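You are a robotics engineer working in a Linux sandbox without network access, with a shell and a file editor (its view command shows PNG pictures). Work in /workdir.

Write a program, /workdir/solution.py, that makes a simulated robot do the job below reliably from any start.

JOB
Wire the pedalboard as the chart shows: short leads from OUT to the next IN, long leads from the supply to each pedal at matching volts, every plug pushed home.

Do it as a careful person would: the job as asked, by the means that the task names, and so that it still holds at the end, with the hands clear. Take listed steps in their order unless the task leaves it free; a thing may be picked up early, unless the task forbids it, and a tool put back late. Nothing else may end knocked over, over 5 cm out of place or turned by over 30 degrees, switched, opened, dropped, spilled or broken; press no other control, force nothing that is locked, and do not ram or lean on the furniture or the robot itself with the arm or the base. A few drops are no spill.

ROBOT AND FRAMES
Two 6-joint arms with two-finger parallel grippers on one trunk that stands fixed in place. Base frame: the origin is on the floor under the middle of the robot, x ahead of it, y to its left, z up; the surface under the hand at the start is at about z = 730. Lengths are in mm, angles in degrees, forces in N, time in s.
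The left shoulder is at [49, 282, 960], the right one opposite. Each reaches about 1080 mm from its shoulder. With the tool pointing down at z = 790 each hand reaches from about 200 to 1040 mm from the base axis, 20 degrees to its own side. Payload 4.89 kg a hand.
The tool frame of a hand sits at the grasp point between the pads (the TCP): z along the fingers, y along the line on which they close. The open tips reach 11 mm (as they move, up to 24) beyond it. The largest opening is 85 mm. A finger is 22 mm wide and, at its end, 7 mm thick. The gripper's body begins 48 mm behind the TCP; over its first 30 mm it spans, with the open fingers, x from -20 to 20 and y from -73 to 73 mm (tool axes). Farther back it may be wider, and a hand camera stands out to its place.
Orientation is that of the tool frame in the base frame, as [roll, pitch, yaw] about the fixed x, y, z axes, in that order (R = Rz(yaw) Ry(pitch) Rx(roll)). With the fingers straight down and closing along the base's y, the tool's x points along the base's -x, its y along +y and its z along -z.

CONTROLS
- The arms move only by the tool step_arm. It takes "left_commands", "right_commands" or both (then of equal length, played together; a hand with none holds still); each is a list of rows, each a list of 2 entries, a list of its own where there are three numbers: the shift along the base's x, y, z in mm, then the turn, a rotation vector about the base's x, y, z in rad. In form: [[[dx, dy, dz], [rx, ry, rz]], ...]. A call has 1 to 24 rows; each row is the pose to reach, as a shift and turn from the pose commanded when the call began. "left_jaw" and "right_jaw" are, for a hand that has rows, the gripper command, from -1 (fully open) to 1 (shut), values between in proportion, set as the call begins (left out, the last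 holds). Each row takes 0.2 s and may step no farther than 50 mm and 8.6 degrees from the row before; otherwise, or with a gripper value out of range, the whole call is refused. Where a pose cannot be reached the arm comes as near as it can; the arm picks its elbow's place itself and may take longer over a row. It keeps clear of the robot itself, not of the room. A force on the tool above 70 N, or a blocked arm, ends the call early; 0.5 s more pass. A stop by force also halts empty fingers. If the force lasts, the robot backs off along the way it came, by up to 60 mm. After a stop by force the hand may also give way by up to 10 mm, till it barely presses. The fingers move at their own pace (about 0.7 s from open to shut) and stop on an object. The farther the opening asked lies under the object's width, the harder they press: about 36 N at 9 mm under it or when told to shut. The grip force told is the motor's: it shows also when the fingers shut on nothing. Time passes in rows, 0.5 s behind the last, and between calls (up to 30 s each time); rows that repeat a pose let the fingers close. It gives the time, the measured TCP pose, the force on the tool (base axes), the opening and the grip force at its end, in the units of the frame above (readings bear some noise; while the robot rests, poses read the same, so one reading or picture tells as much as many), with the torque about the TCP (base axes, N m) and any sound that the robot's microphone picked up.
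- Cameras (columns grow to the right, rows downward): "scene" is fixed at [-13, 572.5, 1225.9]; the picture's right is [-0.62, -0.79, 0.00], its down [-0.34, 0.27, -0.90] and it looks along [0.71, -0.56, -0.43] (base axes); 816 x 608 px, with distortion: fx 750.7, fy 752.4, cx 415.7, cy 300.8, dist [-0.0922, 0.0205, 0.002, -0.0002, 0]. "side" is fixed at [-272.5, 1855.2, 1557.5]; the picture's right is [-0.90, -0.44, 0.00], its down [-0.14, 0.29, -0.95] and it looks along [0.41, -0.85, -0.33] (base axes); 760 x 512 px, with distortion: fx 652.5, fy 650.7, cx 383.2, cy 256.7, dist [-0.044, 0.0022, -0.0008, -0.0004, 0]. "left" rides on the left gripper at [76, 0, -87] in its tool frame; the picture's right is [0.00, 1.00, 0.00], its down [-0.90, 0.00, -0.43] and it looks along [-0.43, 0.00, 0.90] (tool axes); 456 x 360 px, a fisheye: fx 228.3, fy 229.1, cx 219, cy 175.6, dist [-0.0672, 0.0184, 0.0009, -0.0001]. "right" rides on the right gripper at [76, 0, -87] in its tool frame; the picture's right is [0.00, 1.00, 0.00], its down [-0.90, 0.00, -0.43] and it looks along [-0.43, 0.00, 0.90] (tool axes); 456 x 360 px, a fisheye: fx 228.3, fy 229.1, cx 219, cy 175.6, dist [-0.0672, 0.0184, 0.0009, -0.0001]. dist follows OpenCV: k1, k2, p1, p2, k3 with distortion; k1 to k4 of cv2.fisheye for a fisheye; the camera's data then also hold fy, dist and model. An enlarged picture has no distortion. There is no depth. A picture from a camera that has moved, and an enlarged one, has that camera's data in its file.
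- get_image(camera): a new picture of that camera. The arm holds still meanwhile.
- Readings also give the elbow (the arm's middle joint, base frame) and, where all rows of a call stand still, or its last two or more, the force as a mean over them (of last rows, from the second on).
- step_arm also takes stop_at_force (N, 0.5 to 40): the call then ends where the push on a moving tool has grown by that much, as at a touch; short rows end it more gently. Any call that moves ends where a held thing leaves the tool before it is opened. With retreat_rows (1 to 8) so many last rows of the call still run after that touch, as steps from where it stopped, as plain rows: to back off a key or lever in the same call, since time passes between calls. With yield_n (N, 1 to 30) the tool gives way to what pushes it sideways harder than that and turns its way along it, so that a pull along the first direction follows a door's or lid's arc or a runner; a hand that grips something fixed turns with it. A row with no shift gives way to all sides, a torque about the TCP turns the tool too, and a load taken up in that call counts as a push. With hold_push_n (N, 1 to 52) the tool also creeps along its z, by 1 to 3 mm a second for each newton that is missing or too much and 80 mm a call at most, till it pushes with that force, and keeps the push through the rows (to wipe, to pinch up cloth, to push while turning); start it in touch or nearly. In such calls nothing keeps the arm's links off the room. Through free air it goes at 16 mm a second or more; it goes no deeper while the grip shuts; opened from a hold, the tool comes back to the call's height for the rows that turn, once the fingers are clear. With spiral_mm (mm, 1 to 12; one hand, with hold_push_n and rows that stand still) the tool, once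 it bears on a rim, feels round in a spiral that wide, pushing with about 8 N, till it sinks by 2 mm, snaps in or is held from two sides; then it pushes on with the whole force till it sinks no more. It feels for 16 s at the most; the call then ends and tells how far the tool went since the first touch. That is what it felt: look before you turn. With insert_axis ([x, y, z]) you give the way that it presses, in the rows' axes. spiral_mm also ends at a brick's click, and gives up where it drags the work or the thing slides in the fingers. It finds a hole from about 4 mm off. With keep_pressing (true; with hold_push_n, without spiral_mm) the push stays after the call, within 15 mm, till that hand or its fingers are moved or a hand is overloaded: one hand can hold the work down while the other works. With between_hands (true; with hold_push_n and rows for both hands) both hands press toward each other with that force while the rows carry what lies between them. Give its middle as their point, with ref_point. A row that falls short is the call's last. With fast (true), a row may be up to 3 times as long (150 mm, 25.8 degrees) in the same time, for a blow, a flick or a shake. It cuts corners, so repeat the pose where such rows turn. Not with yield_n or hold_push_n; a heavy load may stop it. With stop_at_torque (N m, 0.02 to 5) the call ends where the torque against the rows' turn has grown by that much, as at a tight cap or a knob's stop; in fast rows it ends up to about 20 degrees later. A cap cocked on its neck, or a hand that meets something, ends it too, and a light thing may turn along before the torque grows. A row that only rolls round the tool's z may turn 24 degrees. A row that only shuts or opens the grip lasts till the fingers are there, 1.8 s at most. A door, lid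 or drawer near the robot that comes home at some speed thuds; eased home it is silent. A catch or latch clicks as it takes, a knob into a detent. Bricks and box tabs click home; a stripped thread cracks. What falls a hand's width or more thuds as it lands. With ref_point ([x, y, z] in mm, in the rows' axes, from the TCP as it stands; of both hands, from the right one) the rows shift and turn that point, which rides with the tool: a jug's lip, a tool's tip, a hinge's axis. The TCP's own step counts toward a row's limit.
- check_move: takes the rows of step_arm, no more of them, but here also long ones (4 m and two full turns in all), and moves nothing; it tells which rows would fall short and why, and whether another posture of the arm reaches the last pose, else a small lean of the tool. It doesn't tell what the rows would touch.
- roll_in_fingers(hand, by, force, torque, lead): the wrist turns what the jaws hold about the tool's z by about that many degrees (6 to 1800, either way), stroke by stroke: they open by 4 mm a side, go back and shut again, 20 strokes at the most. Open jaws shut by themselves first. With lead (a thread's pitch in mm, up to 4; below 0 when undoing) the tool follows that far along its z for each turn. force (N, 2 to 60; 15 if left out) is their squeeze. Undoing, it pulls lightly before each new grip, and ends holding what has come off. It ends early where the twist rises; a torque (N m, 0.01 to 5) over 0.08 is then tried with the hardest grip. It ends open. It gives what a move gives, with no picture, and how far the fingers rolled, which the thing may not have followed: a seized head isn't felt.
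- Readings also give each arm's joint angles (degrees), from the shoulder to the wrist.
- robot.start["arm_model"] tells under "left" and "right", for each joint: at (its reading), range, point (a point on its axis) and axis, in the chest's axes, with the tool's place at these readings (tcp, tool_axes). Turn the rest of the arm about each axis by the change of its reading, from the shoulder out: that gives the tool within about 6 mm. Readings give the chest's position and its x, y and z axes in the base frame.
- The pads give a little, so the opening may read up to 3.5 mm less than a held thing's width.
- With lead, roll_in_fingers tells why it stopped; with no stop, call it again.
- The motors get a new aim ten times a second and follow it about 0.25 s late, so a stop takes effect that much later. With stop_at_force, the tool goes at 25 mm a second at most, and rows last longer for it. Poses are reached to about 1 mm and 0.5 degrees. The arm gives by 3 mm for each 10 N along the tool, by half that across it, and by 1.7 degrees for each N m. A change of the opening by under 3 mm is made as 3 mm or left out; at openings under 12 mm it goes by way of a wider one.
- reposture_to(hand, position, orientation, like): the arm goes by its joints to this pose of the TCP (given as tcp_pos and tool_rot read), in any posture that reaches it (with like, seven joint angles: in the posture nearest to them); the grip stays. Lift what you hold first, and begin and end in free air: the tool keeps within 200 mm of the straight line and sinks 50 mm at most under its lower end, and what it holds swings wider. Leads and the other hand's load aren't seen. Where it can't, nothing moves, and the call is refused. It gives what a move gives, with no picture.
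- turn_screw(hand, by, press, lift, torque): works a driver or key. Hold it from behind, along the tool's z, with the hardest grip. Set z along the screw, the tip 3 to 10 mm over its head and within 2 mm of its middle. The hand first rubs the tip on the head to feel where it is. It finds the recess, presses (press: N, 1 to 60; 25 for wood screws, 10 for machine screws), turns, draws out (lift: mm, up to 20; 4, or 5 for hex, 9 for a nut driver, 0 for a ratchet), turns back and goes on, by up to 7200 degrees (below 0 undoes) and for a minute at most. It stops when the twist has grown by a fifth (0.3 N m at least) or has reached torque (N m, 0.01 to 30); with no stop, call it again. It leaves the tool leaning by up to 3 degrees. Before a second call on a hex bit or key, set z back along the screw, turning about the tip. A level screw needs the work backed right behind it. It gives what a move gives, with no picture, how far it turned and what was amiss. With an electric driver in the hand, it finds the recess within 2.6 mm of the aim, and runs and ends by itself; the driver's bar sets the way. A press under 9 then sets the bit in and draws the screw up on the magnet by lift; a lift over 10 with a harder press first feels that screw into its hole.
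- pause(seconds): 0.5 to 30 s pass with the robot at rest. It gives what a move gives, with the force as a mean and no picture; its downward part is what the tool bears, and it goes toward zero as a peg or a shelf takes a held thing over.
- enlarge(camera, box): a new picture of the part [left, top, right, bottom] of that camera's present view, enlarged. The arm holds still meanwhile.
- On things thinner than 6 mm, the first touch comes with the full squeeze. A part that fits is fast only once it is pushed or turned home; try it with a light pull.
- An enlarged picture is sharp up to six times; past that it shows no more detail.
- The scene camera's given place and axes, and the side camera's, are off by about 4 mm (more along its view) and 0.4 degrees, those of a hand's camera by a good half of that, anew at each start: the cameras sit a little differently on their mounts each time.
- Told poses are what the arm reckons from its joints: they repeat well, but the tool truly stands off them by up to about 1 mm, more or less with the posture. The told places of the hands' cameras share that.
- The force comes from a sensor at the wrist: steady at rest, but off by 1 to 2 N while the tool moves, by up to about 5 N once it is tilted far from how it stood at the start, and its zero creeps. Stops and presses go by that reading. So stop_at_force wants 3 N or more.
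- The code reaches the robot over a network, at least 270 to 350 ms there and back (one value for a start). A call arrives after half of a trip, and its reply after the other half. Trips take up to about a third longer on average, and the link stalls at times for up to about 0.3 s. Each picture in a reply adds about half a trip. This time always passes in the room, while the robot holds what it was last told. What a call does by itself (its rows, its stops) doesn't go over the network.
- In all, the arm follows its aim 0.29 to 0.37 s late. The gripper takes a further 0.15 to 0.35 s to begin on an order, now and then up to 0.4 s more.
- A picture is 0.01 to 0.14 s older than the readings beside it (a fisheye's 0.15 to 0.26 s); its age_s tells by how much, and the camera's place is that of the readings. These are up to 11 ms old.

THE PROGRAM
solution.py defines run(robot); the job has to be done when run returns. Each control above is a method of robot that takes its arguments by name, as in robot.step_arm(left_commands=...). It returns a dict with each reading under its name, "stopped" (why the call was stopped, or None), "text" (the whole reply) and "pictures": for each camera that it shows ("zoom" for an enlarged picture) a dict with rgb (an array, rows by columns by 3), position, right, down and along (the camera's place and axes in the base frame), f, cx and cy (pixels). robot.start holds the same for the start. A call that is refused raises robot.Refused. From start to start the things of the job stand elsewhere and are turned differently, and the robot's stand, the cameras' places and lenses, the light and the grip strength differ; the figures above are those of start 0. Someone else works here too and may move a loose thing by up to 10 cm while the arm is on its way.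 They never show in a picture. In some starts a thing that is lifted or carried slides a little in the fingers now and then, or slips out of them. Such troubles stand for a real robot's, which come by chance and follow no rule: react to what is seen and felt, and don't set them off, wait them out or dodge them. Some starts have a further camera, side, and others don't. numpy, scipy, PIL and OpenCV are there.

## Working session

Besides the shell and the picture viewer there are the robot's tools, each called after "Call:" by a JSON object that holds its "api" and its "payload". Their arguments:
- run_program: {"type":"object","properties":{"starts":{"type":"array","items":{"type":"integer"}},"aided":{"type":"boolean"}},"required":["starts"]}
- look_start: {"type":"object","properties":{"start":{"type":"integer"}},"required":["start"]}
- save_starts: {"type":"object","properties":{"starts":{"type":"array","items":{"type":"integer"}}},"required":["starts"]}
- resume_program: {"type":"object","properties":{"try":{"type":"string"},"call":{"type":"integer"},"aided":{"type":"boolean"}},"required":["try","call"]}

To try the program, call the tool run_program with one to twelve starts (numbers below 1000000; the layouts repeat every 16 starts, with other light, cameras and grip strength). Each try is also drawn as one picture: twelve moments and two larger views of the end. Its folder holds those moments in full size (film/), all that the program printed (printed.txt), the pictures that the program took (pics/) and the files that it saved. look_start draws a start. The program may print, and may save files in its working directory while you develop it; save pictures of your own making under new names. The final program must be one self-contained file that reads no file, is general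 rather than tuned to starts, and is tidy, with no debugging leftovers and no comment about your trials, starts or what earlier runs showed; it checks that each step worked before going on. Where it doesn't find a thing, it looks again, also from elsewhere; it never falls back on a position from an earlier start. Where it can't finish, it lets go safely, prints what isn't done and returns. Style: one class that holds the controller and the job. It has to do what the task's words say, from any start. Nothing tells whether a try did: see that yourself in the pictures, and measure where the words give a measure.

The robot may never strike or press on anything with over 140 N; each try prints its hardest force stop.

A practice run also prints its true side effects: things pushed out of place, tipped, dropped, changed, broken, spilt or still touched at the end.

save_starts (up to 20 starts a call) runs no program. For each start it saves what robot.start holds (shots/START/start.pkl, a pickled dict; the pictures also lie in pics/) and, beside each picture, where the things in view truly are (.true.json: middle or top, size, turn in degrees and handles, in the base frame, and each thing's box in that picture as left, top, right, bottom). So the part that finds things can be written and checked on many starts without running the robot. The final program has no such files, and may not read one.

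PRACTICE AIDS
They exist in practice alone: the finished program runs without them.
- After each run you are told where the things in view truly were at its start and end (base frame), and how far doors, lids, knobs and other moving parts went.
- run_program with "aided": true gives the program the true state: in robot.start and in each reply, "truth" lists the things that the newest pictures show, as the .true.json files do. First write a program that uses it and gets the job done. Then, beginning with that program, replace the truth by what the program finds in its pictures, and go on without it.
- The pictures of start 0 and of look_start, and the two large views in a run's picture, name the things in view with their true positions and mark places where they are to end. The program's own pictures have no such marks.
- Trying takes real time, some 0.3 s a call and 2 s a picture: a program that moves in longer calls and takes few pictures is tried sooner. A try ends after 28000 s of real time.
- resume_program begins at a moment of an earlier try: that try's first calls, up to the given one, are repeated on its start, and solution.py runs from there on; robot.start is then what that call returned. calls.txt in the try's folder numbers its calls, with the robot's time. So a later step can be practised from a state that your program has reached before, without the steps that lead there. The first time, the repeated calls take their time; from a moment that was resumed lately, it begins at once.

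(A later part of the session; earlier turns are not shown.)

```bash
cd /workdir; sed -n 1,480p sol.py
```

```text
"""Wire a pedalboard with two arms, guided by the cameras on the hands.

Lengths are in mm, angles in degrees and forces in N, in the robot's base frame.
A hand's state is (x, y, z, yaw, pitch): fingers down, its camera behind them,
looking along yaw. The sockets face the robot, so plugs go in along +x.
"""
from types import SimpleNamespace

import cv2
import numpy as np
from scipy.ndimage import gaussian_filter, gaussian_filter1d, map_coordinates
from scipy.optimize import least_squares
from scipy.spatial.transform import Rotation

SIDE = {"left": 1.0, "right": -1.0}
OTHER = {"left": "right", "right": "left"}

# The gripper. OUTLINE rows: height over the tips, half width beyond the pad, half depth.
OPEN = 85.0
TIPS = 24.2
TIPS_OPEN = 11.0
OUTLINE = [(0, 6.5, 11), (6, 14.5, 11), (20, 14.5, 11), (40, 14.5, 13), (47, 30, 15),
           (57, 36, 15), (76, 46, 20)]
# Points on a finger's silhouette in its own camera, from the middle of the pad's lower edge.
FINGER = np.array([(10.2, 2.5, -2.5), (11, 6.45, -6.2), (11, 6.45, -9.2), (-11, 0, -8.2),
                   (-11, 0, -20), (-11, 0, -32), (-11, 1.5, -37.5), (0, 0, 0)])

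# The leads: a square body with a pin before it and a tapered sleeve behind it.
PATCH = SimpleNamespace(body=28.0, width=14.0, pin=30.0, pin_radius=3.15, cable=170.0, cable_radius=2.4, push=40.0)
POWER = SimpleNamespace(body=24.0, width=12.0, pin=10.0, pin_radius=2.5, cable=450.0, cable_radius=2.0, push=24.0)
SLEEVE = 10.0
LEADS = {"red": PATCH, "purple": PATCH, "black": POWER, "white": POWER, "yellow": POWER}
GRIP_BEHIND_FRONT = 18.0
# Where a held plug is searched for edges, ahead of the TCP.
ALONG = np.arange(-45.0, 75.0, 0.1)

# The board: each unit's place to the left of the middle pedal, and its sockets from there.
UNITS = {
    "DRIVE": (120.0, {"IN": 31.0, "12 V": 0.0, "OUT": -31.0}),
    "CHORUS": (0.0, {"IN": 31.0, "9 V": 0.0, "OUT": -31.0}),
    "DELAY": (-120.0, {"IN": 31.0, "18 V": 0.0, "OUT": -31.0}),
    "POWER": (-254.0, {"9 V": 36.0, "12 V": 0.0, "18 V": -36.0}),
}
SOCKET_HEIGHT = 41.0
SOCKET_RECESS = 0.6
PEDAL_HEIGHT = 59.0
# Solid parts as (front, back, right, left, height), from the sockets' face and the middle pedal.
SOLIDS = [(-2, 135, -331, 192, 22), (0, 120, -316, 166, PEDAL_HEIGHT), (30, 120, -166, 166, 77)]

# The chart.
SHORT_RUNS = [(("DRIVE", "OUT"), ("CHORUS", "IN")), (("CHORUS", "OUT"), ("DELAY", "IN"))]
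LONG_RUNS = [(("POWER", "9 V"), ("CHORUS", "9 V")), (("POWER", "12 V"), ("DRIVE", "12 V")),
             (("POWER", "18 V"), ("DELAY", "18 V"))]

# The map of the table at 1 mm a cell: its corner from the board, and its size.
MAP_CORNER = np.array([-430.0, -600.0])
MAP_SIZE = (550, 1150)

HOVER = 118.0
CARRY = 88.0
ATTEMPTS = 8
ROUNDS = 3
HOME = 1.5
PINCH = 16.0
# Where a pin feels for its socket, one after the other: upward and leftward of the best guess.
PROBES = [(0, 0), (0, 0), (2, 0), (-2, 0), (0, 1.5), (0, -1.5), (4, 0), (-4, 0)]


class PedalboardWiring:
    """Finds the board and the leads, and plugs the leads in one end at a time."""

    def __init__(self, robot):
        self.robot = robot
        self.reply = robot.start
        self.table = 730.0
        self.board = None
        self.touch = {}
        self.units = {hand: {} for hand in SIDE}
        self.seated = {}
        self.snapped = False
        self.layers = {colour: np.zeros(MAP_SIZE, np.float32) for colour in LEADS}
        self.slant = np.zeros((*MAP_SIZE, 2), np.float32)
        self.quality = np.zeros(MAP_SIZE, np.float32)
        self.mount = {}
        for hand in SIDE:
            place, axes = self.pose(hand)
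            picture = robot.start["pictures"][hand]
            view = np.array([picture[name] for name in ("right", "down", "along")])
            self.mount[hand] = ((picture["position"] - place) @ axes, view @ axes)

    # ------------------------------------------------------------------ geometry

    @staticmethod
    def turn(yaw, pitch=0.0):
        """Rotation that faces along yaw; a positive pitch dips the front."""
        return Rotation.from_euler("yz", [pitch, yaw], degrees=True).as_matrix()

    @staticmethod
    def wrap(angle):
        return (angle + 180.0) % 360.0 - 180.0

    @staticmethod
    def ramp(value, low, high):
        return np.clip((value - low) / (high - low), 0.0, 1.0)

    @staticmethod
    def grid(origin, first, second, shape):
        """Points of a plane: origin + i * first + j * second."""
        i, j = np.indices(shape)[..., None]
        return np.asarray(origin, float) + i * np.asarray(first) + j * np.asarray(second)

    def socket_place(self, socket, hand=None):
        """A socket's mouth, as the given hand measured it if it did."""
        unit, name = socket
        offset, sockets = UNITS[unit]
        seen = self.units.get(hand) or {unit: self.board + [0.0, offset]}
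        x, y = np.mean([place[0] for place in seen.values()]), seen[unit][1] + sockets[name]
        return np.array([x, y, self.touch.get(hand, self.table) + SOCKET_HEIGHT])

    def solids(self):
        """Boxes (front, back, right, left, height) of the board and of the seated plugs."""
        face, middle = self.board
        boxes = [np.add(box, [face, face, middle, middle, 0]) for box in SOLIDS]
        for socket, colour in self.seated.items():
            kind, (x, y, _) = LEADS[colour], self.socket_place(socket)
            half = kind.width / 2
            boxes.append(np.array([x - kind.body - SLEEVE, x, y - half, y + half, SOCKET_HEIGHT + half]))
        return boxes

    def hanging(self, but):
        """Boxes round the cables that hang from the seated plugs, but for one lead's."""
        face, spans = self.board[0], {}
        for socket, colour in self.seated.items():
            if colour != but:
                spans.setdefault(colour if LEADS[colour] is PATCH else socket, []).append(self.socket_place(socket)[1])
        return [(face - (105.0 if len(span) > 1 else 75.0), face, min(span) - 6.0, max(span) + 6.0, SOCKET_HEIGHT)
                for span in spans.values()]

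    def has_room(self, colour, place, yaw, gap, tips=0.0):
        """Whether the gripper fits at a lead, with its tips that high over the table."""
        steps = np.linspace(-1, 1, 9)
        points = np.array([(depth * a, (gap / 2 + width) * b, height + tips)
                           for height, width, depth in OUTLINE for a in (-1, 0, 1) for b in steps])
        x, y, z = (points @ self.turn(yaw).T + [*place, 0.0]).T
        margin = 2.5
        return not any(((x > front - margin) & (x < back + margin) & (y > right - margin)
                        & (y < left + margin) & (z < height + margin)).any()
                       for front, back, right, left, height in self.solids() + self.hanging(colour))

    def anchor(self, colour):
        """Where a lead's cable leaves its seated plug, or None while both ends are loose."""
        for socket, seated in self.seated.items():
            if seated == colour:
                return self.socket_place(socket)[:2] - [LEADS[colour].body + SLEEVE, 0.0]
        return None

    def within_tether(self, colour, place):
        """The nearest place to which a lead's loose plug can be taken without pulling."""
        place, anchor = np.asarray(place, float), self.anchor(colour)
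        if anchor is None:
            return place
        distance = np.linalg.norm(place - anchor)
        return anchor + (place - anchor) * min(1.0, (LEADS[colour].cable - 5.0) / distance)

    # -------------------------------------------------------------------- motion

    def pose(self, hand):
        axes = Rotation.from_euler("xyz", self.reply[hand + "_tool_rot"], degrees=True)
        return np.array(self.reply[hand + "_tcp_pos"]), axes.as_matrix()

    def state(self, hand):
        place, axes = self.pose(hand)
        yaw, pitch = np.degrees([np.arctan2(-axes[0, 1], axes[1, 1]), np.arcsin(axes[2, 0])])
        return np.array([*place, yaw, pitch])

    def gap(self, hand):
        return self.reply[hand + "_finger_gap"]

    def track(self, hand, path, step, swing):
        """States from the present one through a path, at most step and swing apart."""
        states = [self.state(hand)]
        for goal in path:
            goal = np.r_[goal, 0.0, 0.0][:5]
            change = goal - states[-1]
            count = max(np.linalg.norm(change[:3]) / step, np.linalg.norm(change[3:]) / swing, 1)
            states.extend(np.linspace(states[-1], goal, int(np.ceil(count)) + 1)[1:])
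        return states[1:]

    def rows(self, hand, states):
        place, axes = self.pose(hand)
        turns = [self.turn(*state[3:]) @ np.diag([-1.0, 1.0, -1.0]) @ axes.T for state in states]
        return [[(state[:3] - place).tolist(), Rotation.from_matrix(turn).as_rotvec().tolist()]
                for state, turn in zip(states, turns)]

    def move(self, paths, gap=None, step=45.0, rest=1, **options):
        """Take each hand along its path. False if the move was stopped on the way."""
        tracks = {hand: self.track(hand, path, step, 7.5) for hand, path in paths.items()}
        length = max(map(len, tracks.values()))
        for first in range(0, length, 20):
            rows = list(range(first, min(first + 20, length)))
            rows += rows[-1:] * rest
            for hand, track in tracks.items():
                options[hand + "_commands"] = self.rows(hand, [track[min(i, len(track) - 1)] for i in rows])
                if gap is not None:
                    options[hand + "_jaw"] = 1.0 - 2.0 * gap / OPEN
            self.step(options)
            if self.reply["stopped"]:
                return False
        return True

    def stay(self, hand, rows, gap=None, **options):
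        """Hold a hand's pose for some rows, to work its fingers or to press."""
        options[hand + "_commands"] = [[[0.0] * 3] * 2] * rows
        if gap is not None:
            options[hand + "_jaw"] = 1.0 - 2.0 * gap / OPEN
        self.step(options)

    def step(self, options):
        self.reply = self.robot.step_arm(**options)
        self.snapped |= "snap" in str(self.reply.get("heard"))

    def reaches(self, hand, path):
        self.make_way(hand)
        states = self.track(hand, path, 600.0, 80.0)
        reply = self.robot.check_move(**{hand + "_commands": self.rows(hand, states)})
        return not any("fall short" in name for name in reply)

    def lifted(self, hand, height):
        """The present state, raised to at least that height over the table."""
        state = self.state(hand)
        state[2] = max(state[2], self.table + height)
        return state

    def parked(self, hand):
        return (380.0, 380.0 * SIDE[hand], self.table + 270.0)

    def make_way(self, hand):
        """Take the other hand aside."""
        other = OTHER[hand]
        if np.linalg.norm(self.state(other)[:3] - self.parked(other)) > 10.0:
            self.move({other: [self.lifted(other, HOVER), self.parked(other)]})

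    def send(self, hand, state, gap=OPEN):
        """Bring an empty hand to a state over the work; whether it got there."""
        self.make_way(hand)
        self.move({hand: [self.lifted(hand, HOVER), state]}, gap)
        return np.linalg.norm(self.state(hand)[:3] - state[:3]) < 5.0

    # ------------------------------------------------------------------ pictures

    def look(self, hand, point=None, half=0):
        """A picture from a hand: the whole view, or enlarged round a point."""
        place, axes = self.pose(hand)
        position, view = self.mount[hand]
        camera = {"position": place + axes @ position, "view": view @ axes.T}
        if point is None:
            return {**self.robot.get_image(camera=hand)["pictures"][hand], **camera}
        whole = {**self.robot.start["pictures"][hand], **camera}
        size = np.array(whole["rgb"].shape[1::-1])
        u, v = np.clip(self.project(whole, point), half, size - half).astype(int).tolist()
        reply = self.robot.enlarge(camera=hand, box=[u - half, v - half, u + half, v + half])
        return {**reply["pictures"]["zoom"], **camera}

    @staticmethod
    def project(picture, points):
        x, y, z = np.moveaxis((points - picture["position"]) @ picture["view"].T, -1, 0)
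        if picture.get("model") == "fisheye":
            radius = np.hypot(x, y) + 1e-9
            angle = np.arctan2(radius, z)
            scale = angle * np.polyval([*picture["dist"][::-1], 1.0], angle ** 2) / radius
        else:
            scale = 1.0 / np.maximum(z, 1e-3)
        return np.stack([picture["cx"] + picture["f"] * x * scale,
                         picture["cy"] + picture.get("fy", picture["f"]) * y * scale], -1)

    def sample(self, picture, points, blur=0.6):
        """The colours at a grid of points, and which of them lie in the picture."""
        pixels = self.project(picture, points).astype(np.float32)
        seen = ((pixels > 1) & (pixels < np.array(picture["rgb"].shape[1::-1]) - 2)).all(-1)
        image = cv2.GaussianBlur(picture["rgb"].astype(np.float32), (0, 0), blur)
        return cv2.remap(image, pixels, None, cv2.INTER_LINEAR, borderMode=cv2.BORDER_REPLICATE), seen

    @staticmethod
    def tint(colours, background):
        """Redness, blueness and brightness against a background, whatever the light."""
        red, green, blue = np.moveaxis(np.log((colours + 4.0) / (background + 4.0)), -1, 0)
        return red - green, blue - green, green

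    # --------------------------------------------------------------- calibration

    def calibrate_cameras(self):
        """Fit each camera's mount to the outline of its own fingers over the table."""
        views = {hand: [] for hand in SIDE}
        for gap, tips, aims in ((OPEN, TIPS_OPEN, (-46.0, 46.0)), (20.0, TIPS, (0.0,))):
            self.move({hand: [(400.0, 230.0 * side, self.table + 130.0, 0.0, 15.0)]
                       for hand, side in SIDE.items()}, gap, rest=4)
            for hand in SIDE:
                place, axes = self.pose(hand)
                finger = FINGER + [0.0, self.gap(hand) / 2, tips]
                both = np.r_[finger, finger * [1, -1, 1]]
                for aim in aims:
                    picture = self.look(hand, place + axes @ [0.0, aim, tips - 17.0], 50)
                    views[hand].append((picture, both[both[:, 1] * aim >= 0]))
        return all([self.fit_mount(hand, views[hand]) for hand in SIDE])

    def fit_mount(self, hand, views):
        position, view = self.mount[hand]
        fields = []
        for picture, _ in views:
            red = gaussian_filter(picture["rgb"][..., 0].astype(float), 1.0)
            dark = (red < 0.68 * np.percentile(red, 70)).astype(np.uint8)
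            signed = (cv2.distanceTransform(1 - dark, cv2.DIST_L2, 5)
                      - cv2.distanceTransform(dark, cv2.DIST_L2, 5) + dark - 0.5)
            fields.append(gaussian_filter(signed.astype(float), 1.0) * 120.0 / picture["f"])

        def mount(change):
            return position + change[:3], view @ Rotation.from_rotvec(change[3:], degrees=True).as_matrix()

        def misfit(change):
            camera = dict(zip(("position", "view"), mount(change)))
            errors = [map_coordinates(field, self.project({**picture, **camera}, points).T[::-1],
                                      order=1, mode="nearest")
                      for (picture, points), field in zip(views, fields)]
            return np.r_[np.concatenate(errors) / 0.15, change[:3] / 3.0, change[3:] / 0.25]

        rough = least_squares(misfit, np.zeros(6), loss="soft_l1", f_scale=5.0)
        fit = least_squares(misfit, rough.x, loss="cauchy")
        self.mount[hand] = mount(fit.x)
        return np.percentile(np.abs(fit.fun[:-6]), 75) < 1.5

    def find_board(self):
        """Find the row of the orange, the blue and the green pedal."""
        for x, spread, pitch in ((520.0, 230.0, -18.0), (600.0, 180.0, -25.0), (440.0, 300.0, -10.0)):
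            self.move({hand: [self.lifted(hand, 250.0), (x, spread * side, self.table + 290.0, 0.0, pitch)]
                       for hand, side in SIDE.items()}, OPEN)
            points = self.grid([480.0, -400.0, self.table + PEDAL_HEIGHT], [2, 0, 0], [0, 2, 0], (280, 450))
            score = np.mean([self.match_pedals(self.look(hand), points) for hand in SIDE], 0)
            if score.max() > 0.3:
                self.board = points[np.unravel_index(score.argmax(), score.shape)][:2]
                return True
        return False

    def match_pedals(self, picture, points):
        """For each point, how well the pedals' tops fit with the middle one's front there."""
        colours, seen = self.sample(picture, points)
        red, blue, _ = self.tint(colours, np.median(picture["rgb"][20:110, 130:330], (0, 1)))
        tops = {"DRIVE": self.ramp(red, 0.15, 0.3) * self.ramp(blue, -0.1, -0.3),
                "CHORUS": self.ramp(red, -0.2, -0.4) * self.ramp(blue, 0.35, 0.55),
                "DELAY": self.ramp(red, -0.3, -0.5) * self.ramp(blue, 0.25, 0.05)}

        def share(mask, front, back, right, left):
            kernel = np.zeros((141, 181), np.float32)
            kernel[70 + front // 2:70 + back // 2, 90 + right // 2:91 + left // 2] = 1
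            return cv2.filter2D(mask, -1, kernel / kernel.sum(), borderType=cv2.BORDER_CONSTANT)

        score = 0.0
        for unit, top in tops.items():
            y, top = int(UNITS[unit][0]), (top * seen).astype(np.float32)
            far_edge = np.where(points[..., 1] + y > picture["position"][1],
                                share(top, 40, 118, y + 36, y + 44) - share(top, 40, 118, y + 46, y + 56),
                                share(top, 40, 118, y - 44, y - 36) - share(top, 40, 118, y - 56, y - 46))
            back_edge = share(top, 108, 118, y - 44, y + 44) - share(top, 118, 128, y - 44, y + 44)
            score += (2 * share(top, 0, 118, y - 44, y + 44) + far_edge + back_edge) / 12
        return score

    def feel_table(self, hand):
        """Touch a bare spot of the table to learn its height as this hand reckons it."""
        spots = [self.board + [x, y * SIDE[hand] - 60.0] for x in (-260, -300, -340) for y in (120, 200, 280)]
        for spot in sorted(spots, key=self.crowding)[:3]:
            self.send(hand, np.array([*spot, self.table + HOVER]), 20.0)
            self.move({hand: [(*spot, self.table + TIPS + 16.0)]})
            touched = not self.move({hand: [(*spot, self.table + TIPS - 12.0)]}, step=2.5, stop_at_force=4)
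            height = self.state(hand)[2] - TIPS
            self.move({hand: [self.lifted(hand, HOVER)]})
            if touched and abs(height - self.table) < 8.0:
                self.touch[hand] = height
                return True
        return False

    def measure_sockets(self, hand):
        """Look closely at every unit that this hand reaches, from where it will plug in."""
        error = np.zeros(2)
        for unit in list(UNITS)[::-1] if hand == "right" else UNITS:
            guess = self.board + [0.0, UNITS[unit][0]] + error
            for back, height in ((55.0, 82.0), (75.0, 95.0), (40.0, 100.0)):
                state = np.array([guess[0] - back, guess[1], self.table + height])
                if not self.reaches(hand, [state]) or not self.send(hand, state):
                    break
                mouth = np.array([*guess, self.touch[hand] + SOCKET_HEIGHT])
                found = self.match_sockets(self.look(hand, mouth, 70), unit, mouth)
                if found is not None:
                    self.units[hand][unit] = found
                    error += found - guess
                    break

    def match_sockets(self, picture, unit, mouth):
        """The middle of a unit's row of sockets, from the outer two; None if they don't show."""
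        cell, eye = 0.25, picture["position"]
        half = max(UNITS[unit][1].values())
        radius = np.hypot(*(np.indices((65, 65)) - 32)) * cell
        if unit == "POWER":
            pattern, window = (radius > 5.8) + 0.5 * np.exp(-((radius - 3.2) / 0.5) ** 2), radius < 7.8
        else:
            pattern, window = radius > 4.1, radius < 6.2
        pattern = gaussian_filter(pattern.astype(np.float32), 1.0)
        for reach in (12.0, 3.0):
            places, scores = [], []
            for side in (half, -half):
                size = int(2 * reach / cell) + 65
                points = self.grid(mouth + [0.0, side - reach - 8.0, -reach - 8.0],
                                   [0, cell, 0], [0, 0, cell], (size, size))
                image = self.sample(picture, points)[0].mean(-1)
                match = cv2.matchTemplate(image, pattern, cv2.TM_CCOEFF_NORMED, mask=window.astype(np.float32))
                match = gaussian_filter(np.nan_to_num(match, posinf=0.0, neginf=0.0), 1.0)
                i, j = np.unravel_index(match.argmax(), match.shape)
                ray = points[i + 32, j + 32] - eye
                places.append(eye + ray * (mouth[2] - eye[2]) / ray[2])
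                scores.append(match.max())
            mouth = np.mean(places, 0)
        if min(scores) < 0.5 or np.linalg.norm(places[0] - places[1] - [0.0, 2 * half, 0.0]) > 2.5:
            return None
        return mouth[:2] - [SOCKET_RECESS, 0.0]

    # ----------------------------------------------------------- finding the leads

    def cell(self, place):
        return np.asarray(place) - self.board - MAP_CORNER

    def read_map(self, layer, places):
        return map_coordinates(layer, np.moveaxis(self.cell(places), -1, 0), order=1)

    def crowding(self, place, but=None):
        """How much of the table round a place is covered by leads."""
        square = self.grid(place - 36.0, [2, 0], [0, 2], (37, 37))
        return sum(self.read_map(layer, square).mean() for colour, layer in self.layers.items() if colour != but)

    def in_clear_sight(self, picture, points):
        """Which points neither the open gripper nor a solid hides from the camera."""
        eye = picture["position"]
        x, y, z = np.moveaxis((points - eye) @ picture["view"].T, -1, 0)
        clear = (np.hypot(x, y) < 1.35 * z) & ((y < 0.1 * z) | ((np.abs(x) < 0.26 * z) & (y < 0.5 * z)))
        for front, back, right, left, height in self.solids():
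            low = 0.0 if back > self.board[0] + 50.0 else SOCKET_HEIGHT - 8.0
            for level in np.linspace(low, height, 6):
                part = (eye[2] - self.table - level) / (eye[2] - points[0, 0, 2])
                x, y = (eye[i] + (points[..., i] - eye[i]) * part for i in (0, 1))
                clear &= (x < front - 1) | (x > back + 1) | (y < right - 2) | (y > left + 2)
        return clear

    def lead_layers(self, colours, clear):
        """For each lead, how surely each cell shows it, judged against the table round it."""
        filled = np.where(clear[..., None], colours, np.median(colours[clear], 0))
        red, blue, light = self.tint(colours, cv2.medianBlur(filled.astype(np.uint8), 61).astype(np.float32))
        layers = {"red": self.ramp(red, 0.15, 0.4) * self.ramp(blue, 0.6, 0.45),
                  "purple": self.ramp(blue, 0.36, 0.55) * self.ramp(red, -0.1, 0.0) * self.ramp(red - blue, 0.0, -0.2),
                  "yellow": self.ramp(blue, -0.14, -0.34) * self.ramp(red, 0.3, 0.15)}
        plain = 1.0 - np.max(list(layers.values()), 0)
        grey = self.ramp(blue - red, 0.1, 0.24) * self.ramp(red, 0.05, -0.02)
        layers["white"] = plain * grey * self.ramp(light, -0.1, 0.05)
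        layers["black"] = plain * np.maximum(grey * self.ramp(light, -0.15, -0.35), self.ramp(light, -0.75, -1.05))
        return {colour: (layer * clear).astype(np.float32) for colour, layer in layers.items()}

    def scan(self, picture, centre, reach):
        """Enter a picture into the map round a centre, wherever it gives the steeper view."""
        low = np.clip(self.cell(centre) - reach, 0, np.subtract(MAP_SIZE, 1)).astype(int)
        high = np.clip(self.cell(centre) + reach, low + 1, MAP_SIZE).astype(int)
        part = np.s_[low[0]:high[0], low[1]:high[1]]
        points = self.grid([*(self.board + MAP_CORNER + low), self.table + 6.5],
                           [1, 0, 0], [0, 1, 0], tuple(high - low))
        drop = picture["position"][2] - self.table
        colours, seen = self.sample(picture, points, max(0.4, 0.35 * picture["f"] / drop))
        clear = seen & self.in_clear_sight(picture, points)
        if clear.sum() < 2000:
            return
        slant = (points - picture["position"])[..., :2] / drop
        quality = 1.0 / (1.0 + np.linalg.norm(slant, axis=-1))
        better = clear & (quality > self.quality[part])
        self.quality[part][better] = quality[better]
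        self.slant[part][better] = slant[better]
        for colour, layer in self.lead_layers(colours, clear).items():
```

```bash
cd /workdir; sed -n 480,973p sol.py
```

```text
        for colour, layer in self.lead_layers(colours, clear).items():
            self.layers[colour][part][better] = layer[better]

    def loose_plugs(self, colour):
        """A lead's plugs on the map, the best fit first: tried where it is thicker than a cable."""
        layer = np.pad(self.layers[colour], 48)
        thick = cv2.GaussianBlur(self.layers[colour], (0, 0), 4.5)
        fits = []
        while len(fits) < 8 and thick.max() > 0.45:
            i, j = np.unravel_index(thick.argmax(), MAP_SIZE)
            cv2.circle(thick, (int(j), int(i)), 16, 0, -1)
            window, slant = layer[i:i + 97, j:j + 97], self.slant[i, j]

            def fit(heading):
                match = cv2.matchTemplate(window, self.plug_pattern(LEADS[colour], heading, slant), cv2.TM_CCORR)
                return match.max(), heading, np.unravel_index(match.argmax(), match.shape)

            heading = max(map(fit, range(-180, 180, 10)))[1]
            score, heading, shift = max(map(fit, range(heading - 8, heading + 9, 2)))
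            fits.append(SimpleNamespace(colour=colour, heading=self.wrap(heading), score=score,
                                        place=self.board + MAP_CORNER + [i - 10, j - 10] + shift))
        plugs = []
        for plug in sorted(fits, key=lambda plug: -plug.score):
            if plug.score > 0.6 and all(np.linalg.norm(plug.place - other.place) > 34.0 for other in plugs):
                plugs.append(plug)
        return plugs

    def plug_pattern(self, kind, heading, slant):
        """Weights that sum to about one over a lying plug, seen at a slant, and its cable."""
        axes, fine = self.turn(heading)[:2, :2], 8

        def draw(back, front, half, height=0.0):
            corners = np.array([(s, t) for s in (back, front) for t in (-half, half)]) @ axes.T
            corners = np.r_[corners + slant * height / 2, corners - slant * height / 2]
            hull = cv2.convexHull(np.round((corners[:, ::-1] + 38) * fine).astype(np.int32))
            return cv2.fillConvexPoly(np.zeros((77, 77), np.uint8), hull, 255, cv2.LINE_AA, 3) / 255.0

        end, half = kind.body / 2, kind.width / 2
        body = draw(-end + 0.7, end - 0.7, half - 0.7, kind.width - 2)
        tail = draw(-end - 20, -end, 1.0) * (1 - body)
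        rim = draw(-end - 3.5, end + 3.5, half + 3.5, kind.width - 2) * (1 - body)
        rim *= 1 - draw(-end - 20, 0, 4.5)
        beyond = draw(end + 11, end + 21, 2.0)
        parts = ((0.8, body), (0.3, tail), (-0.6, rim), (-0.2, beyond))
        return sum(weight * part / part.sum() for weight, part in parts).astype(np.float32)

    def survey(self, viewpoint=0):
        """Map the table with both hands: afresh from the first viewpoint, adding from the others."""
        back, spread, height = ((80.0, 220.0, 270.0), (30.0, 340.0, 220.0), (200.0, 160.0, 220.0))[viewpoint]
        face, middle = self.board
        self.move({hand: [self.lifted(hand, HOVER), (face - back, middle - 50.0 + spread * side, self.table + height)]
                   for hand, side in SIDE.items()}, OPEN)
        if viewpoint == 0:
            for layer in (self.quality, *self.layers.values()):
                layer.fill(0.0)
        for hand in SIDE:
            place = self.state(hand)[:2]
            for towards in (-1.0, 1.0):
                aim = np.array([place[0], place[1] + 0.5 * height * towards, self.table])
                self.scan(self.look(hand, aim, 80), place + [-70.0, 170.0 * towards], np.array([300, 220]))

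    def find_end(self, colour, side):
        """The lead's loose plug that lies farthest to a side; looks from elsewhere if one is missing."""
        count = 2 - list(self.seated.values()).count(colour)
        for viewpoint in range(3):
            self.survey(viewpoint)
            plugs = self.loose_plugs(colour)[:count]
            if len(plugs) == count and plugs[-1].score > 0.75:
                break
        return max(plugs, key=lambda plug: side * plug.place[1], default=None)

    def look_closely(self, hand, plug):
        """The plug as it lies now, seen from just above it; None if it is gone."""
        for _ in range(3):
            self.send(hand, self.grip_state(plug, self.table + HOVER))
            self.quality.fill(0.0)
            self.scan(self.look(hand, np.array([*plug.place, self.table]), 70), plug.place, 130)
            expected = plug
            plug = min(self.loose_plugs(plug.colour), default=None,
                       key=lambda seen: np.linalg.norm(seen.place - expected.place))
            distance = np.inf if plug is None else np.linalg.norm(plug.place - expected.place)
            if distance > 110.0:
                return None
            if distance < 12.0 and abs(self.wrap(plug.heading - expected.heading)) < 15.0:
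                return plug
        return None

    # ------------------------------------------------------------- taking a plug

    def grip_state(self, plug, z):
        ahead = self.turn(plug.heading)[:2, 0] * (LEADS[plug.colour].body / 2 - GRIP_BEHIND_FRONT)
        return np.array([*(plug.place + ahead), z, np.clip(plug.heading, -177.0, 177.0), 0.0])

    def cover(self, plug, inner, outer, colours):
        """The most that some leads cover of any cut through the strips at the grip, on either side."""
        forward, left = self.turn(plug.heading)[:2, :2].T
        origin = self.grip_state(plug, 0.0)[:2] - 12.0 * forward
        strips = [self.grid(origin + side * inner * left, forward, side * left, (25, int(outer - inner) + 1))
                  for side in (-1, 1)]
        covered = sum(self.read_map(self.layers[colour], np.array(strips)) for colour in colours)
        return gaussian_filter(covered, (0.0, 1.0, 1.0)).max()

    def covered(self, plug):
        """Whether another lead runs over a plug."""
        kind, (forward, left) = LEADS[plug.colour], self.turn(plug.heading)[:2, :2].T
        back = kind.body / 2 + 5.0
        top = self.grid(plug.place - back * forward - 2.0 * left, forward, left, (int(kind.body) + 4, 5))
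        others = sum(self.read_map(layer, top) for colour, layer in self.layers.items() if colour != plug.colour)
        return gaussian_filter1d(others.mean(1), 1.0).max() > 0.55

    def lies_free(self, plug, side):
        """Whether the fingers fit round a plug, with no cable over it and no wrong turn in its own."""
        grip, gap = self.grip_state(plug, 0.0)[:2], LEADS[plug.colour].width + 9.0
        return (self.has_room(plug.colour, grip, plug.heading, gap) and not self.covered(plug)
                and side * plug.heading > -110.0)

    def grasp(self, hand, plug):
        """Take a lying plug by its body; gives the height of its axis over the TCP, or None."""
        kind = LEADS[plug.colour]
        half, floor = kind.width / 2, self.touch[hand] + TIPS
        others = [colour for colour in LEADS if colour != plug.colour]
        beside = max(self.cover(plug, half + 2.0, half + 12.0, others),
                     self.cover(plug, half + 5.0, half + 12.0, [plug.colour]))
        clearance = 5.2 if beside > 0.6 else 1.3
        self.move({hand: [self.grip_state(plug, floor + 65.0)]}, kind.width + 9.0, rest=4)
        if not self.move({hand: [self.grip_state(plug, floor + clearance)]}, step=5.0, stop_at_force=4):
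            self.move({hand: [self.state(hand) + [0.0, 0.0, 0.8, 0.0, 0.0]]})
        clearance = self.state(hand)[2] - floor
        if clearance < 8.5:
            self.stay(hand, 5, 0.0)
            if self.holds(hand, kind):
                return half + (1.5 if clearance > 4.0 else 0.0) - clearance - TIPS
        self.let_go(hand, kind.width + 9.0)
        return None

    def holds(self, hand, kind):
        return abs(self.gap(hand) - kind.width) < 1.5

    def let_go(self, hand, gap):
        self.stay(hand, 5, gap)
        self.move({hand: [self.lifted(hand, HOVER)]})

    def put_down(self, hand, gap):
        """Lower what a hand holds on to the table, and leave it there."""
        x, y, _, yaw, _ = self.state(hand)
        self.move({hand: [(x, y, self.touch[hand] + TIPS + 3.0, yaw)]}, step=5.0, stop_at_force=5)
        self.let_go(hand, gap)

    def lay_down(self, hand, kind):
        """Put a held plug on the table, clear of the board."""
        x, y, z, yaw, _ = self.state(hand)
        self.move({hand: [(min(x, self.board[0] - 140.0), y, z, yaw)]}, step=5.0, stop_at_force=8)
        self.put_down(hand, kind.width + 9.0)

    def pinch_spot(self, colour, wanted):
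        """Where the fingers fit round a lead's cable near a wanted place, and its direction; or None."""
        line = cv2.GaussianBlur(self.layers[colour], (0, 0), 1.5)
        bulk = cv2.dilate(cv2.GaussianBlur(self.layers[colour], (0, 0), 4.5), np.ones((25, 25)))
        cable = (line > 0.45) & (bulk < 0.72) & (line > cv2.dilate(line, np.ones((5, 5))) - 0.05)
        dx, dy = np.gradient(line)
        sin, cos = (cv2.GaussianBlur(part, (0, 0), 5.0)[cable] for part in (-2 * dx * dy, dy * dy - dx * dx))
        foreign = cv2.GaussianBlur(sum(self.layers.values()) - self.layers[colour], (0, 0), 1.5)
        space = cv2.distanceTransform((foreign < 0.45).astype(np.uint8), cv2.DIST_L2, 3)[cable]
        places = np.argwhere(cable) + self.board + MAP_CORNER
        headings = np.degrees(np.arctan2(sin, cos)) / 2
        cost = np.linalg.norm(places - wanted, axis=1) + 12.0 * np.maximum(0.0, 18.0 - space)
        return next(((places[i], headings[i]) for i in np.argsort(cost)
                     if np.hypot(sin[i], cos[i]) > 0.003 and self.has_room(colour, places[i], headings[i], PINCH)), None)

    def pinch(self, hand, colour, place, yaw):
        """Look at a spot of a cable from close by and take hold of it; whether it is in the fingers."""
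        if not self.send(hand, np.array([*place, self.table + HOVER, yaw])):
            return False
        self.quality.fill(0.0)
        self.scan(self.look(hand, np.array([*place, self.table]), 70), place, 130)
        spot = self.pinch_spot(colour, place)
        if spot is None or np.linalg.norm(spot[0] - place) > 45.0:
            return False
        place, yaw, floor = spot[0], yaw + self.wrap(2.0 * (spot[1] - yaw)) / 2.0, self.touch[hand] + TIPS
        self.move({hand: [(*place, floor + 65.0, yaw)]}, PINCH, rest=4)
        if not self.move({hand: [(*place, floor + 0.7, yaw)]}, step=5.0, stop_at_force=4):
            self.move({hand: [self.state(hand) + [0.0, 0.0, 0.6, 0.0, 0.0]]})
        self.stay(hand, 6, 0.0)
        if 0.8 < self.gap(hand) < 7.0:
            return True
        self.let_go(hand, PINCH)
        return False

    def pull_clear(self, colour, plug, side, goal, behind):
        """Take a lead by its cable some way behind a plug, and draw the plug into the open."""
        cells = np.argwhere(cv2.GaussianBlur(self.layers[colour], (0, 0), 1.5) > 0.5) + self.board + MAP_CORNER
        if len(cells) == 0:
            return
        end = cells[np.argmax(side * cells[:, 1] + cells[:, 0])] if plug is None else plug.place
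        back = np.zeros(2) if plug is None else -self.turn(plug.heading)[:2, 0]
        spot = self.pinch_spot(colour, end + back * (LEADS[colour].body / 2 + SLEEVE + behind))
        if spot is None:
            return
        place, heading = spot
        rests = [self.within_tether(colour, end + length * self.turn(way)[:2, 0])
                 for length in (50.0, 90.0, 130.0) for way in range(90, 271, 30)]
        rest = min(rests, key=lambda rest: 500.0 * self.crowding(rest, colour) + 0.4 * np.linalg.norm(rest - goal)
                   + 3.0 * max(0.0, abs(self.board[0] - 175.0 - rest[0]) - 50.0))
        lever, swing = np.linalg.norm(end - place), 0.0
        if plug is not None and lever < 75.0:
            swing = side * np.clip(170.0 - (side * plug.heading + 90.0) % 360.0, -80.0, 80.0)
            target = rest + self.turn(swing)[:2, :2] @ (place - end)
        else:
            target = place + (rest - end) * (1.0 + 0.8 * lever / (np.linalg.norm(rest - end) + 1.0))
        target = self.within_tether(colour, [np.clip(target[0], self.board[0] - 260.0, self.board[0] - 70.0), target[1]])
        yaw = self.wrap(2.0 * heading + swing) / 2.0 - swing / 2.0
        hand = self.choose_hand([(*place, self.table + TIPS, yaw), (*target, self.table + TIPS, yaw + swing)])
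        if hand is None or not self.pinch(hand, colour, place, yaw):
            return
        start, floor = self.state(hand), self.touch[hand] + TIPS
        slid = self.within_tether(colour, start[:2] + 45.0 * back)
        path = [(*start[:2], floor + 7.0, start[3])]
        if plug is not None and self.covered(plug) and self.has_room(colour, slid, start[3], PINCH):
            path.append((*slid, floor + 7.0, start[3]))
        path += [(*path[-1][:2], floor + 30.0, start[3]), (*target, floor + 30.0, start[3] + swing)]
        self.move({hand: path}, step=5.0, stop_at_force=8)
        self.put_down(hand, PINCH)

    def choose_hand(self, path, unit=None):
        """The nearer of the hands that can follow a path and have seen the unit; None if neither."""
        nearer = "left" if np.mean([state[1] for state in path]) > 0.0 else "right"
        return next((hand for hand in (nearer, OTHER[nearer])
                     if (unit is None or unit in self.units[hand]) and self.reaches(hand, path)), None)

    # --------------------------------------------------------------- plugging in

    def edge_strength(self, picture, height, lane, table_side):
        """Along a held plug, how clearly two lanes on it give way to the table (1 ahead, -1 behind)."""
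        lanes = [self.grid([ALONG[0], side * lane[0], height], [ALONG[1] - ALONG[0], 0, 0],
                           [0, side * (lane[1] - lane[0]) / 4, 0], (len(ALONG), 5)) for side in (-1, 1)]
        colours = self.sample(picture, np.concatenate(lanes, 1))[0].mean(1)
        change = np.linalg.norm(gaussian_filter1d(np.log(colours + 8.0), 4.0, axis=0, order=1), axis=1)
        table = np.median(picture["rgb"][:60], (0, 1))
        red, blue, light = self.tint(gaussian_filter1d(colours, 3.0, axis=0), table)
        bare = np.roll(self.ramp(np.hypot(red, blue), 0.3, 0.18) * self.ramp(light, -1.3, -0.9), -11 * table_side)
        return gaussian_filter1d(np.tanh(14.0 * change) * (0.35 + 0.65 * bare), 3.0)

    def measure_hold(self, pictures, kind, rise):
        """How a plug sits in the fingers, from pictures in the hand's axes and its rise at the grip.

        Fits the sleeve's end, the body's two ends and the tip to the edges that most pictures share.
        Gives the body's front ahead of and above the TCP, and the plug's pitch.
        """
        half, eye = kind.width / 2, pictures[0]["position"]
        edges = [(0.6 - kind.body - SLEEVE, -1.2, (kind.cable_radius + 0.05, 2.65), -1, 0.5),
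                 (2.3 - kind.body, -half, (4.2, half - 1.2), -1, 0.7),
                 (-0.6, half, (kind.pin_radius + 0.6, half - 1.6), 1, 1.0),
                 (kind.pin + 2.0 * kind.pin_radius - 3.6, 0.0, (0.0, 0.9), 1, 1.0)]
        front, pitch = np.meshgrid(np.arange(4.0, 30.0, 0.1), np.arange(-25.0, 25.1, 0.5))
        cos, sin = np.cos(np.radians(pitch)), np.sin(np.radians(pitch))
        height, score = rise - front * sin, -0.0006 * pitch ** 2
        for along, above, lane, table_side, weight in edges:
            x, z = front + along * cos + above * sin, height - along * sin + above * cos
            seen_at = eye[0] + (x - eye[0]) * (rise + above - eye[2]) / (z - eye[2])
            strengths = [self.edge_strength(picture, rise + above, lane, table_side) for picture in pictures]
            score += weight * np.interp(seen_at, ALONG, np.median(strengths, 0))
        best = np.unravel_index(score.argmax(), score.shape)
        return SimpleNamespace(front=front[best], rise=height[best], pitch=pitch[best], score=score[best])

    def staging(self, colour, socket, side):
        """Where a held plug is measured over the table, turned the way its cable hangs easily."""
        x, y, _ = self.socket_place(socket)
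        tight = LEADS[colour] is PATCH and self.anchor(colour) is not None
        place = self.within_tether(colour, [x - 130.0, y + (55.0 * side if tight else 0.0)])
        return np.array([*place, self.table + CARRY, 50.0 * side, 0.0])

    def carry(self, hand, colour, path):
        """Move a held plug, slowly and feeling for a snag once anything is plugged in."""
        firm = POWER not in [LEADS[seated] for seated in self.seated.values()]
        guard = {"step": 10.0, "stop_at_force": 12 if firm else 7} if self.seated else {"step": 20.0}
        return all(self.move({hand: [state]}, **guard) and self.holds(hand, LEADS[colour]) for state in path)

    def present(self, hand, colour, staging, rise):
        """Measure the held plug over three spots of the table; None if it sits badly in the fingers."""
        position, view = self.mount[hand]
        camera, pictures = {"position": position * [-1, 1, -1], "view": view * [-1, 1, -1]}, []
        for shift in ((-6.0, 0.0), (6.0, np.copysign(22.0, -staging[3])), (20.0, 0.0)):
            if not self.carry(hand, colour, [staging + [*shift, 0.0, 0.0, 0.0]]):
                return None
            place, axes = self.pose(hand)
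            pictures.append({**self.look(hand, place + axes @ [-3.0, 0.0, -rise], 66), **camera})
        hold = self.measure_hold(pictures, LEADS[colour], rise)
        room = hold.front - 11.0 - 18.0 * np.tan(np.radians(max(0.0, -hold.pitch)))
        return hold if room > 0.5 and abs(hold.pitch) < 20.0 and hold.score > 0.7 else None

    def insert(self, hand, colour, socket, hold):
        """Feel the pin into the socket and push the plug home. Draws back if that fails."""
        kind, mouth = LEADS[colour], self.socket_place(socket, hand)
        home = mouth - self.turn(0.0, -hold.pitch) @ [hold.front, 0.0, hold.rise]

        def at(depth, lift, shift=0.0):
            return np.array([home[0] - kind.pin + depth, home[1] + shift, home[2] + lift, 0.0, -hold.pitch])

        def depth():
            return self.state(hand)[0] - home[0] + kind.pin

        if not self.carry(hand, colour, [at(-10.0, self.state(hand)[2] - home[2]), at(-6.0, 0.0)]):
            return False
        self.snapped, rim, lift = False, None, 0.0
        for up, shift in PROBES:
            if rim is not None:
                self.move({hand: [self.state(hand) - [5.0, 0, 0, 0, 0], at(rim - 4.0, lift + up, shift)]}, step=4.0)
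            blocked = not self.move({hand: [at(9.0, lift + up, shift)]}, step=1.5, stop_at_force=15)
            if not blocked or depth() > (3.0 if rim is None else rim + 3.0):
                if self.push_home(hand, kind):
                    return True
                break
            if rim is None:
                # The camera leaves open where on its line of sight the tip is; the touch tells.
                rim = depth()
                lift = np.clip(-rim, -6.0, 6.0)
        self.move({hand: [self.state(hand) - [depth() + 12.0, 0.0, 0.0, 0.0, 0.0]]}, step=4.0)
        return False

    def push_home(self, hand, kind):
        """Push a held plug along its socket, then ease off; whether it snapped in."""
        for force in (kind.push, kind.push + 10.0):
            self.stay(hand, 14, hold_push_n=force, insert_axis=[1, 0, 0])
            if self.snapped:
                break
        self.stay(hand, 9, hold_push_n=2, insert_axis=[1, 0, 0])
        return self.snapped

    def take(self, colour, socket, side, attempt):
        """Pick up a lead's end, or else lay it better. Gives the hand and the plug's rise, or None."""
        kind, staging = LEADS[colour], self.staging(colour, socket, side)
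        plug = self.find_end(colour, side)
        hand = None
        if plug is not None and self.lies_free(plug, side):
            mouth = self.socket_place(socket)
            hand = self.choose_hand([self.grip_state(plug, self.table + TIPS), staging, mouth + [-15.0, 0.0, 18.0]],
                                    socket[0])
        if hand is not None:
            plug = self.look_closely(hand, plug)
            if plug is None:
                return None
            if self.lies_free(plug, side):
                rise = self.grasp(hand, plug)
                if rise is not None:
                    return hand, rise
                if attempt % 2 == 0:
                    return None
        goal = staging[:2] if kind is PATCH else np.array([self.board[0] - 190.0, staging[1] + 60.0 * side])
        self.pull_clear(colour, plug, side, goal, (18.0, 18.0, 45.0, 80.0)[attempt % 4])
        return None

    def try_plug(self, colour, socket, side, attempt):
        """One attempt at taking a lead's end to a socket."""
        taken = self.take(colour, socket, side, attempt)
        if taken is None:
            return False
        hand, rise = taken
        kind, staging = LEADS[colour], self.staging(colour, socket, side)
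        lifted = self.lifted(hand, CARRY)
        out = self.within_tether(colour, [min(lifted[0], staging[0] + 30.0), lifted[1]])
        if self.carry(hand, colour, [lifted, (*out, *lifted[2:])] if out[0] < lifted[0] - 10.0 else [lifted]):
            for _ in range(2):
                hold = self.present(hand, colour, staging, rise)
                if hold is None:
                    break
                if self.insert(hand, colour, socket, hold):
                    self.let_go(hand, kind.width + 5.0)
                    self.seated[socket] = colour
                    return True
                self.carry(hand, colour, [self.lifted(hand, CARRY)])
        self.lay_down(hand, kind)
        return False

    # ------------------------------------------------------------------ checking

    def inspect(self, hand, socket, kind):
        """How far a socket's plug stands out, by the outline of its sleeve and shoulders; None if none shows."""
        mouth = self.socket_place(socket, hand)
        self.send(hand, np.array([mouth[0] + 42.0, mouth[1], self.table + HOVER]))
        picture = self.look(hand, mouth - [kind.body + 8.0, 0.0, 0.0], 48)
        cell, most = 0.2, kind.pin * 0.7
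        along, across = np.arange(-SLEEVE - 4.0, 6.0, cell), np.arange(-10.0, 10.1, cell)
        half = np.interp(along, [-SLEEVE, 0.1 - SLEEVE, 0.0, 0.6, 2.0],
                         [kind.cable_radius, 2.8, 4.0, kind.width / 2 - 0.8, kind.width / 2])
        pattern = (np.abs(across) < half[:, None]).astype(np.float32)
        corner = mouth + [along[0] - kind.body - most + 0.4, across[0] - 3.0, 0.0]
        shape = np.add(pattern.shape, np.round(np.array([most + 3.0, 6.0]) / cell).astype(int))
        image = np.log(self.sample(picture, self.grid(corner, [cell, 0, 0], [0, cell, 0], shape))[0] + 8.0)
        image -= np.median(image, (0, 1))
        colour = np.median(image[-30:, 52:78], (0, 1))
        likeness = np.clip(image @ colour / (colour @ colour + 0.01), -0.2, 1.0)
        outlines = [gaussian_filter(shade, 1.5) - gaussian_filter(shade, 5.0) for shade in (likeness, pattern)]
        match = cv2.matchTemplate(*outlines, cv2.TM_CCOEFF_NORMED).max(1)
        return most - cell * match.argmax() if match.max() > 0.6 else None

    def push_again(self, hand, socket, colour, shortfall):
        """Take hold of a plug in its socket and push it home; one that is jammed is taken out."""
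        kind, mouth = LEADS[colour], self.socket_place(socket, hand)
        grip = mouth + [-shortfall - GRIP_BEHIND_FRONT, 0.0, TIPS - 3.0]
        self.move({hand: [(*grip[:2], self.table + HOVER), grip + [0.0, 0.0, 25.0]]}, kind.width + 5.0, rest=4)
        self.move({hand: [grip]}, step=3.0, stop_at_force=6)
        self.stay(hand, 5, 0.0)
        held, self.snapped = self.holds(hand, kind), False
        if held and not self.push_home(hand, kind) and shortfall > 2 * HOME:
            self.move({hand: [self.state(hand) - [kind.pin + 8.0, 0.0, 0.0, 0.0, 0.0]]}, step=3.0)
            self.carry(hand, colour, [self.lifted(hand, CARRY)])
            self.lay_down(hand, kind)
            return False
        self.let_go(hand, kind.width + 5.0)
        return held

    def check(self, colour, socket):
        """Look at a socket, and by feel settle what doesn't show as home. Whether its plug is home now."""
        y = self.socket_place(socket)[1]
        hand = max((hand for hand in SIDE if socket[0] in self.units[hand]), key=lambda hand: SIDE[hand] * y)
        shortfall = self.inspect(hand, socket, LEADS[colour])
        if shortfall is None:
            home = socket in self.seated and self.push_again(hand, socket, colour, 0.0)
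        else:
            home = shortfall < HOME or self.push_again(hand, socket, colour, shortfall)
        self.seated.pop(socket, None)
        if home:
            self.seated[socket] = colour
        return home

    # ------------------------------------------------------------------- the job

    def get_ready(self):
        """Calibrate, and find the board, the table's height and every socket. Says what is missing."""
        if not self.find_board():
            return "the pedalboard was not found"
        if not (self.calibrate_cameras() or self.calibrate_cameras()):
            return "the hand cameras could not be calibrated"
        self.survey()
        if not all(self.feel_table(hand) for hand in SIDE):
            return "the table was not felt"
        self.table = np.mean(list(self.touch.values()))
        for hand in SIDE:
            self.measure_sockets(hand)
        seen = [(unit, place) for units in self.units.values() for unit, place in units.items()]
        if {unit for unit, _ in seen} != set(UNITS):
            return "not every socket was found"
        self.board = np.mean([place - [0.0, UNITS[unit][0]] for unit, place in seen], 0)
        return None

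    def order_across(self, step):
        return self.socket_place(step[1])[1]

    def plan(self):
        """Every (lead, socket, side of the lead) in order: the short leads, the supply, the pedals."""
        self.survey()
        middle = {colour: (np.argwhere(layer > 0.5).mean(0) if layer.max() > 0.5 else np.zeros(2))
                  for colour, layer in self.layers.items()}
        short = sorted((colour for colour in LEADS if LEADS[colour] is PATCH), key=lambda colour: -middle[colour][1])
        long = sorted((colour for colour in LEADS if LEADS[colour] is POWER), key=lambda colour: -middle[colour][0])
        steps = [(colour, socket, side) for colour, run in zip(short, SHORT_RUNS) for socket, side in zip(run, (1, -1))]
        steps += [(colour, supply, -1) for colour, (supply, _) in zip(long, LONG_RUNS)]
        pedals = [(colour, pedal, 1) for colour, (_, pedal) in zip(long, LONG_RUNS)]
        return steps + sorted(pedals, key=self.order_across)

    def wire(self):
        """Do the whole job; gives a list of what isn't done."""
        trouble = self.get_ready()
        if trouble:
            return [trouble]
        steps = self.plan()
        for _ in range(ROUNDS):
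            for colour, socket, side in steps:
                if socket not in self.seated:
                    any(self.try_plug(colour, socket, side, attempt) for attempt in range(ATTEMPTS))
            undone = [(colour, socket) for colour, socket, _ in sorted(steps, key=self.order_across)
                      if not self.check(colour, socket)]
            if not undone:
                break
        return [f"the {colour} lead is not home in {' '.join(socket)}" for colour, socket in undone]

    def finish(self):
        """Put down what a hand still holds, and take both hands clear."""
        for hand in SIDE:
            for kind in (PATCH, POWER):
                if self.holds(hand, kind):
                    self.lay_down(hand, kind)
        self.move({hand: [self.lifted(hand, HOVER), self.parked(hand)] for hand in SIDE})


def run(robot):
    job = PedalboardWiring(robot)
    try:
        troubles = job.wire()
    except robot.Refused as refusal:
        troubles = [f"the wiring was broken off, as a move was refused ({refusal})"]
    job.finish()
    for trouble in troubles:
        print("Not done:", trouble)
```

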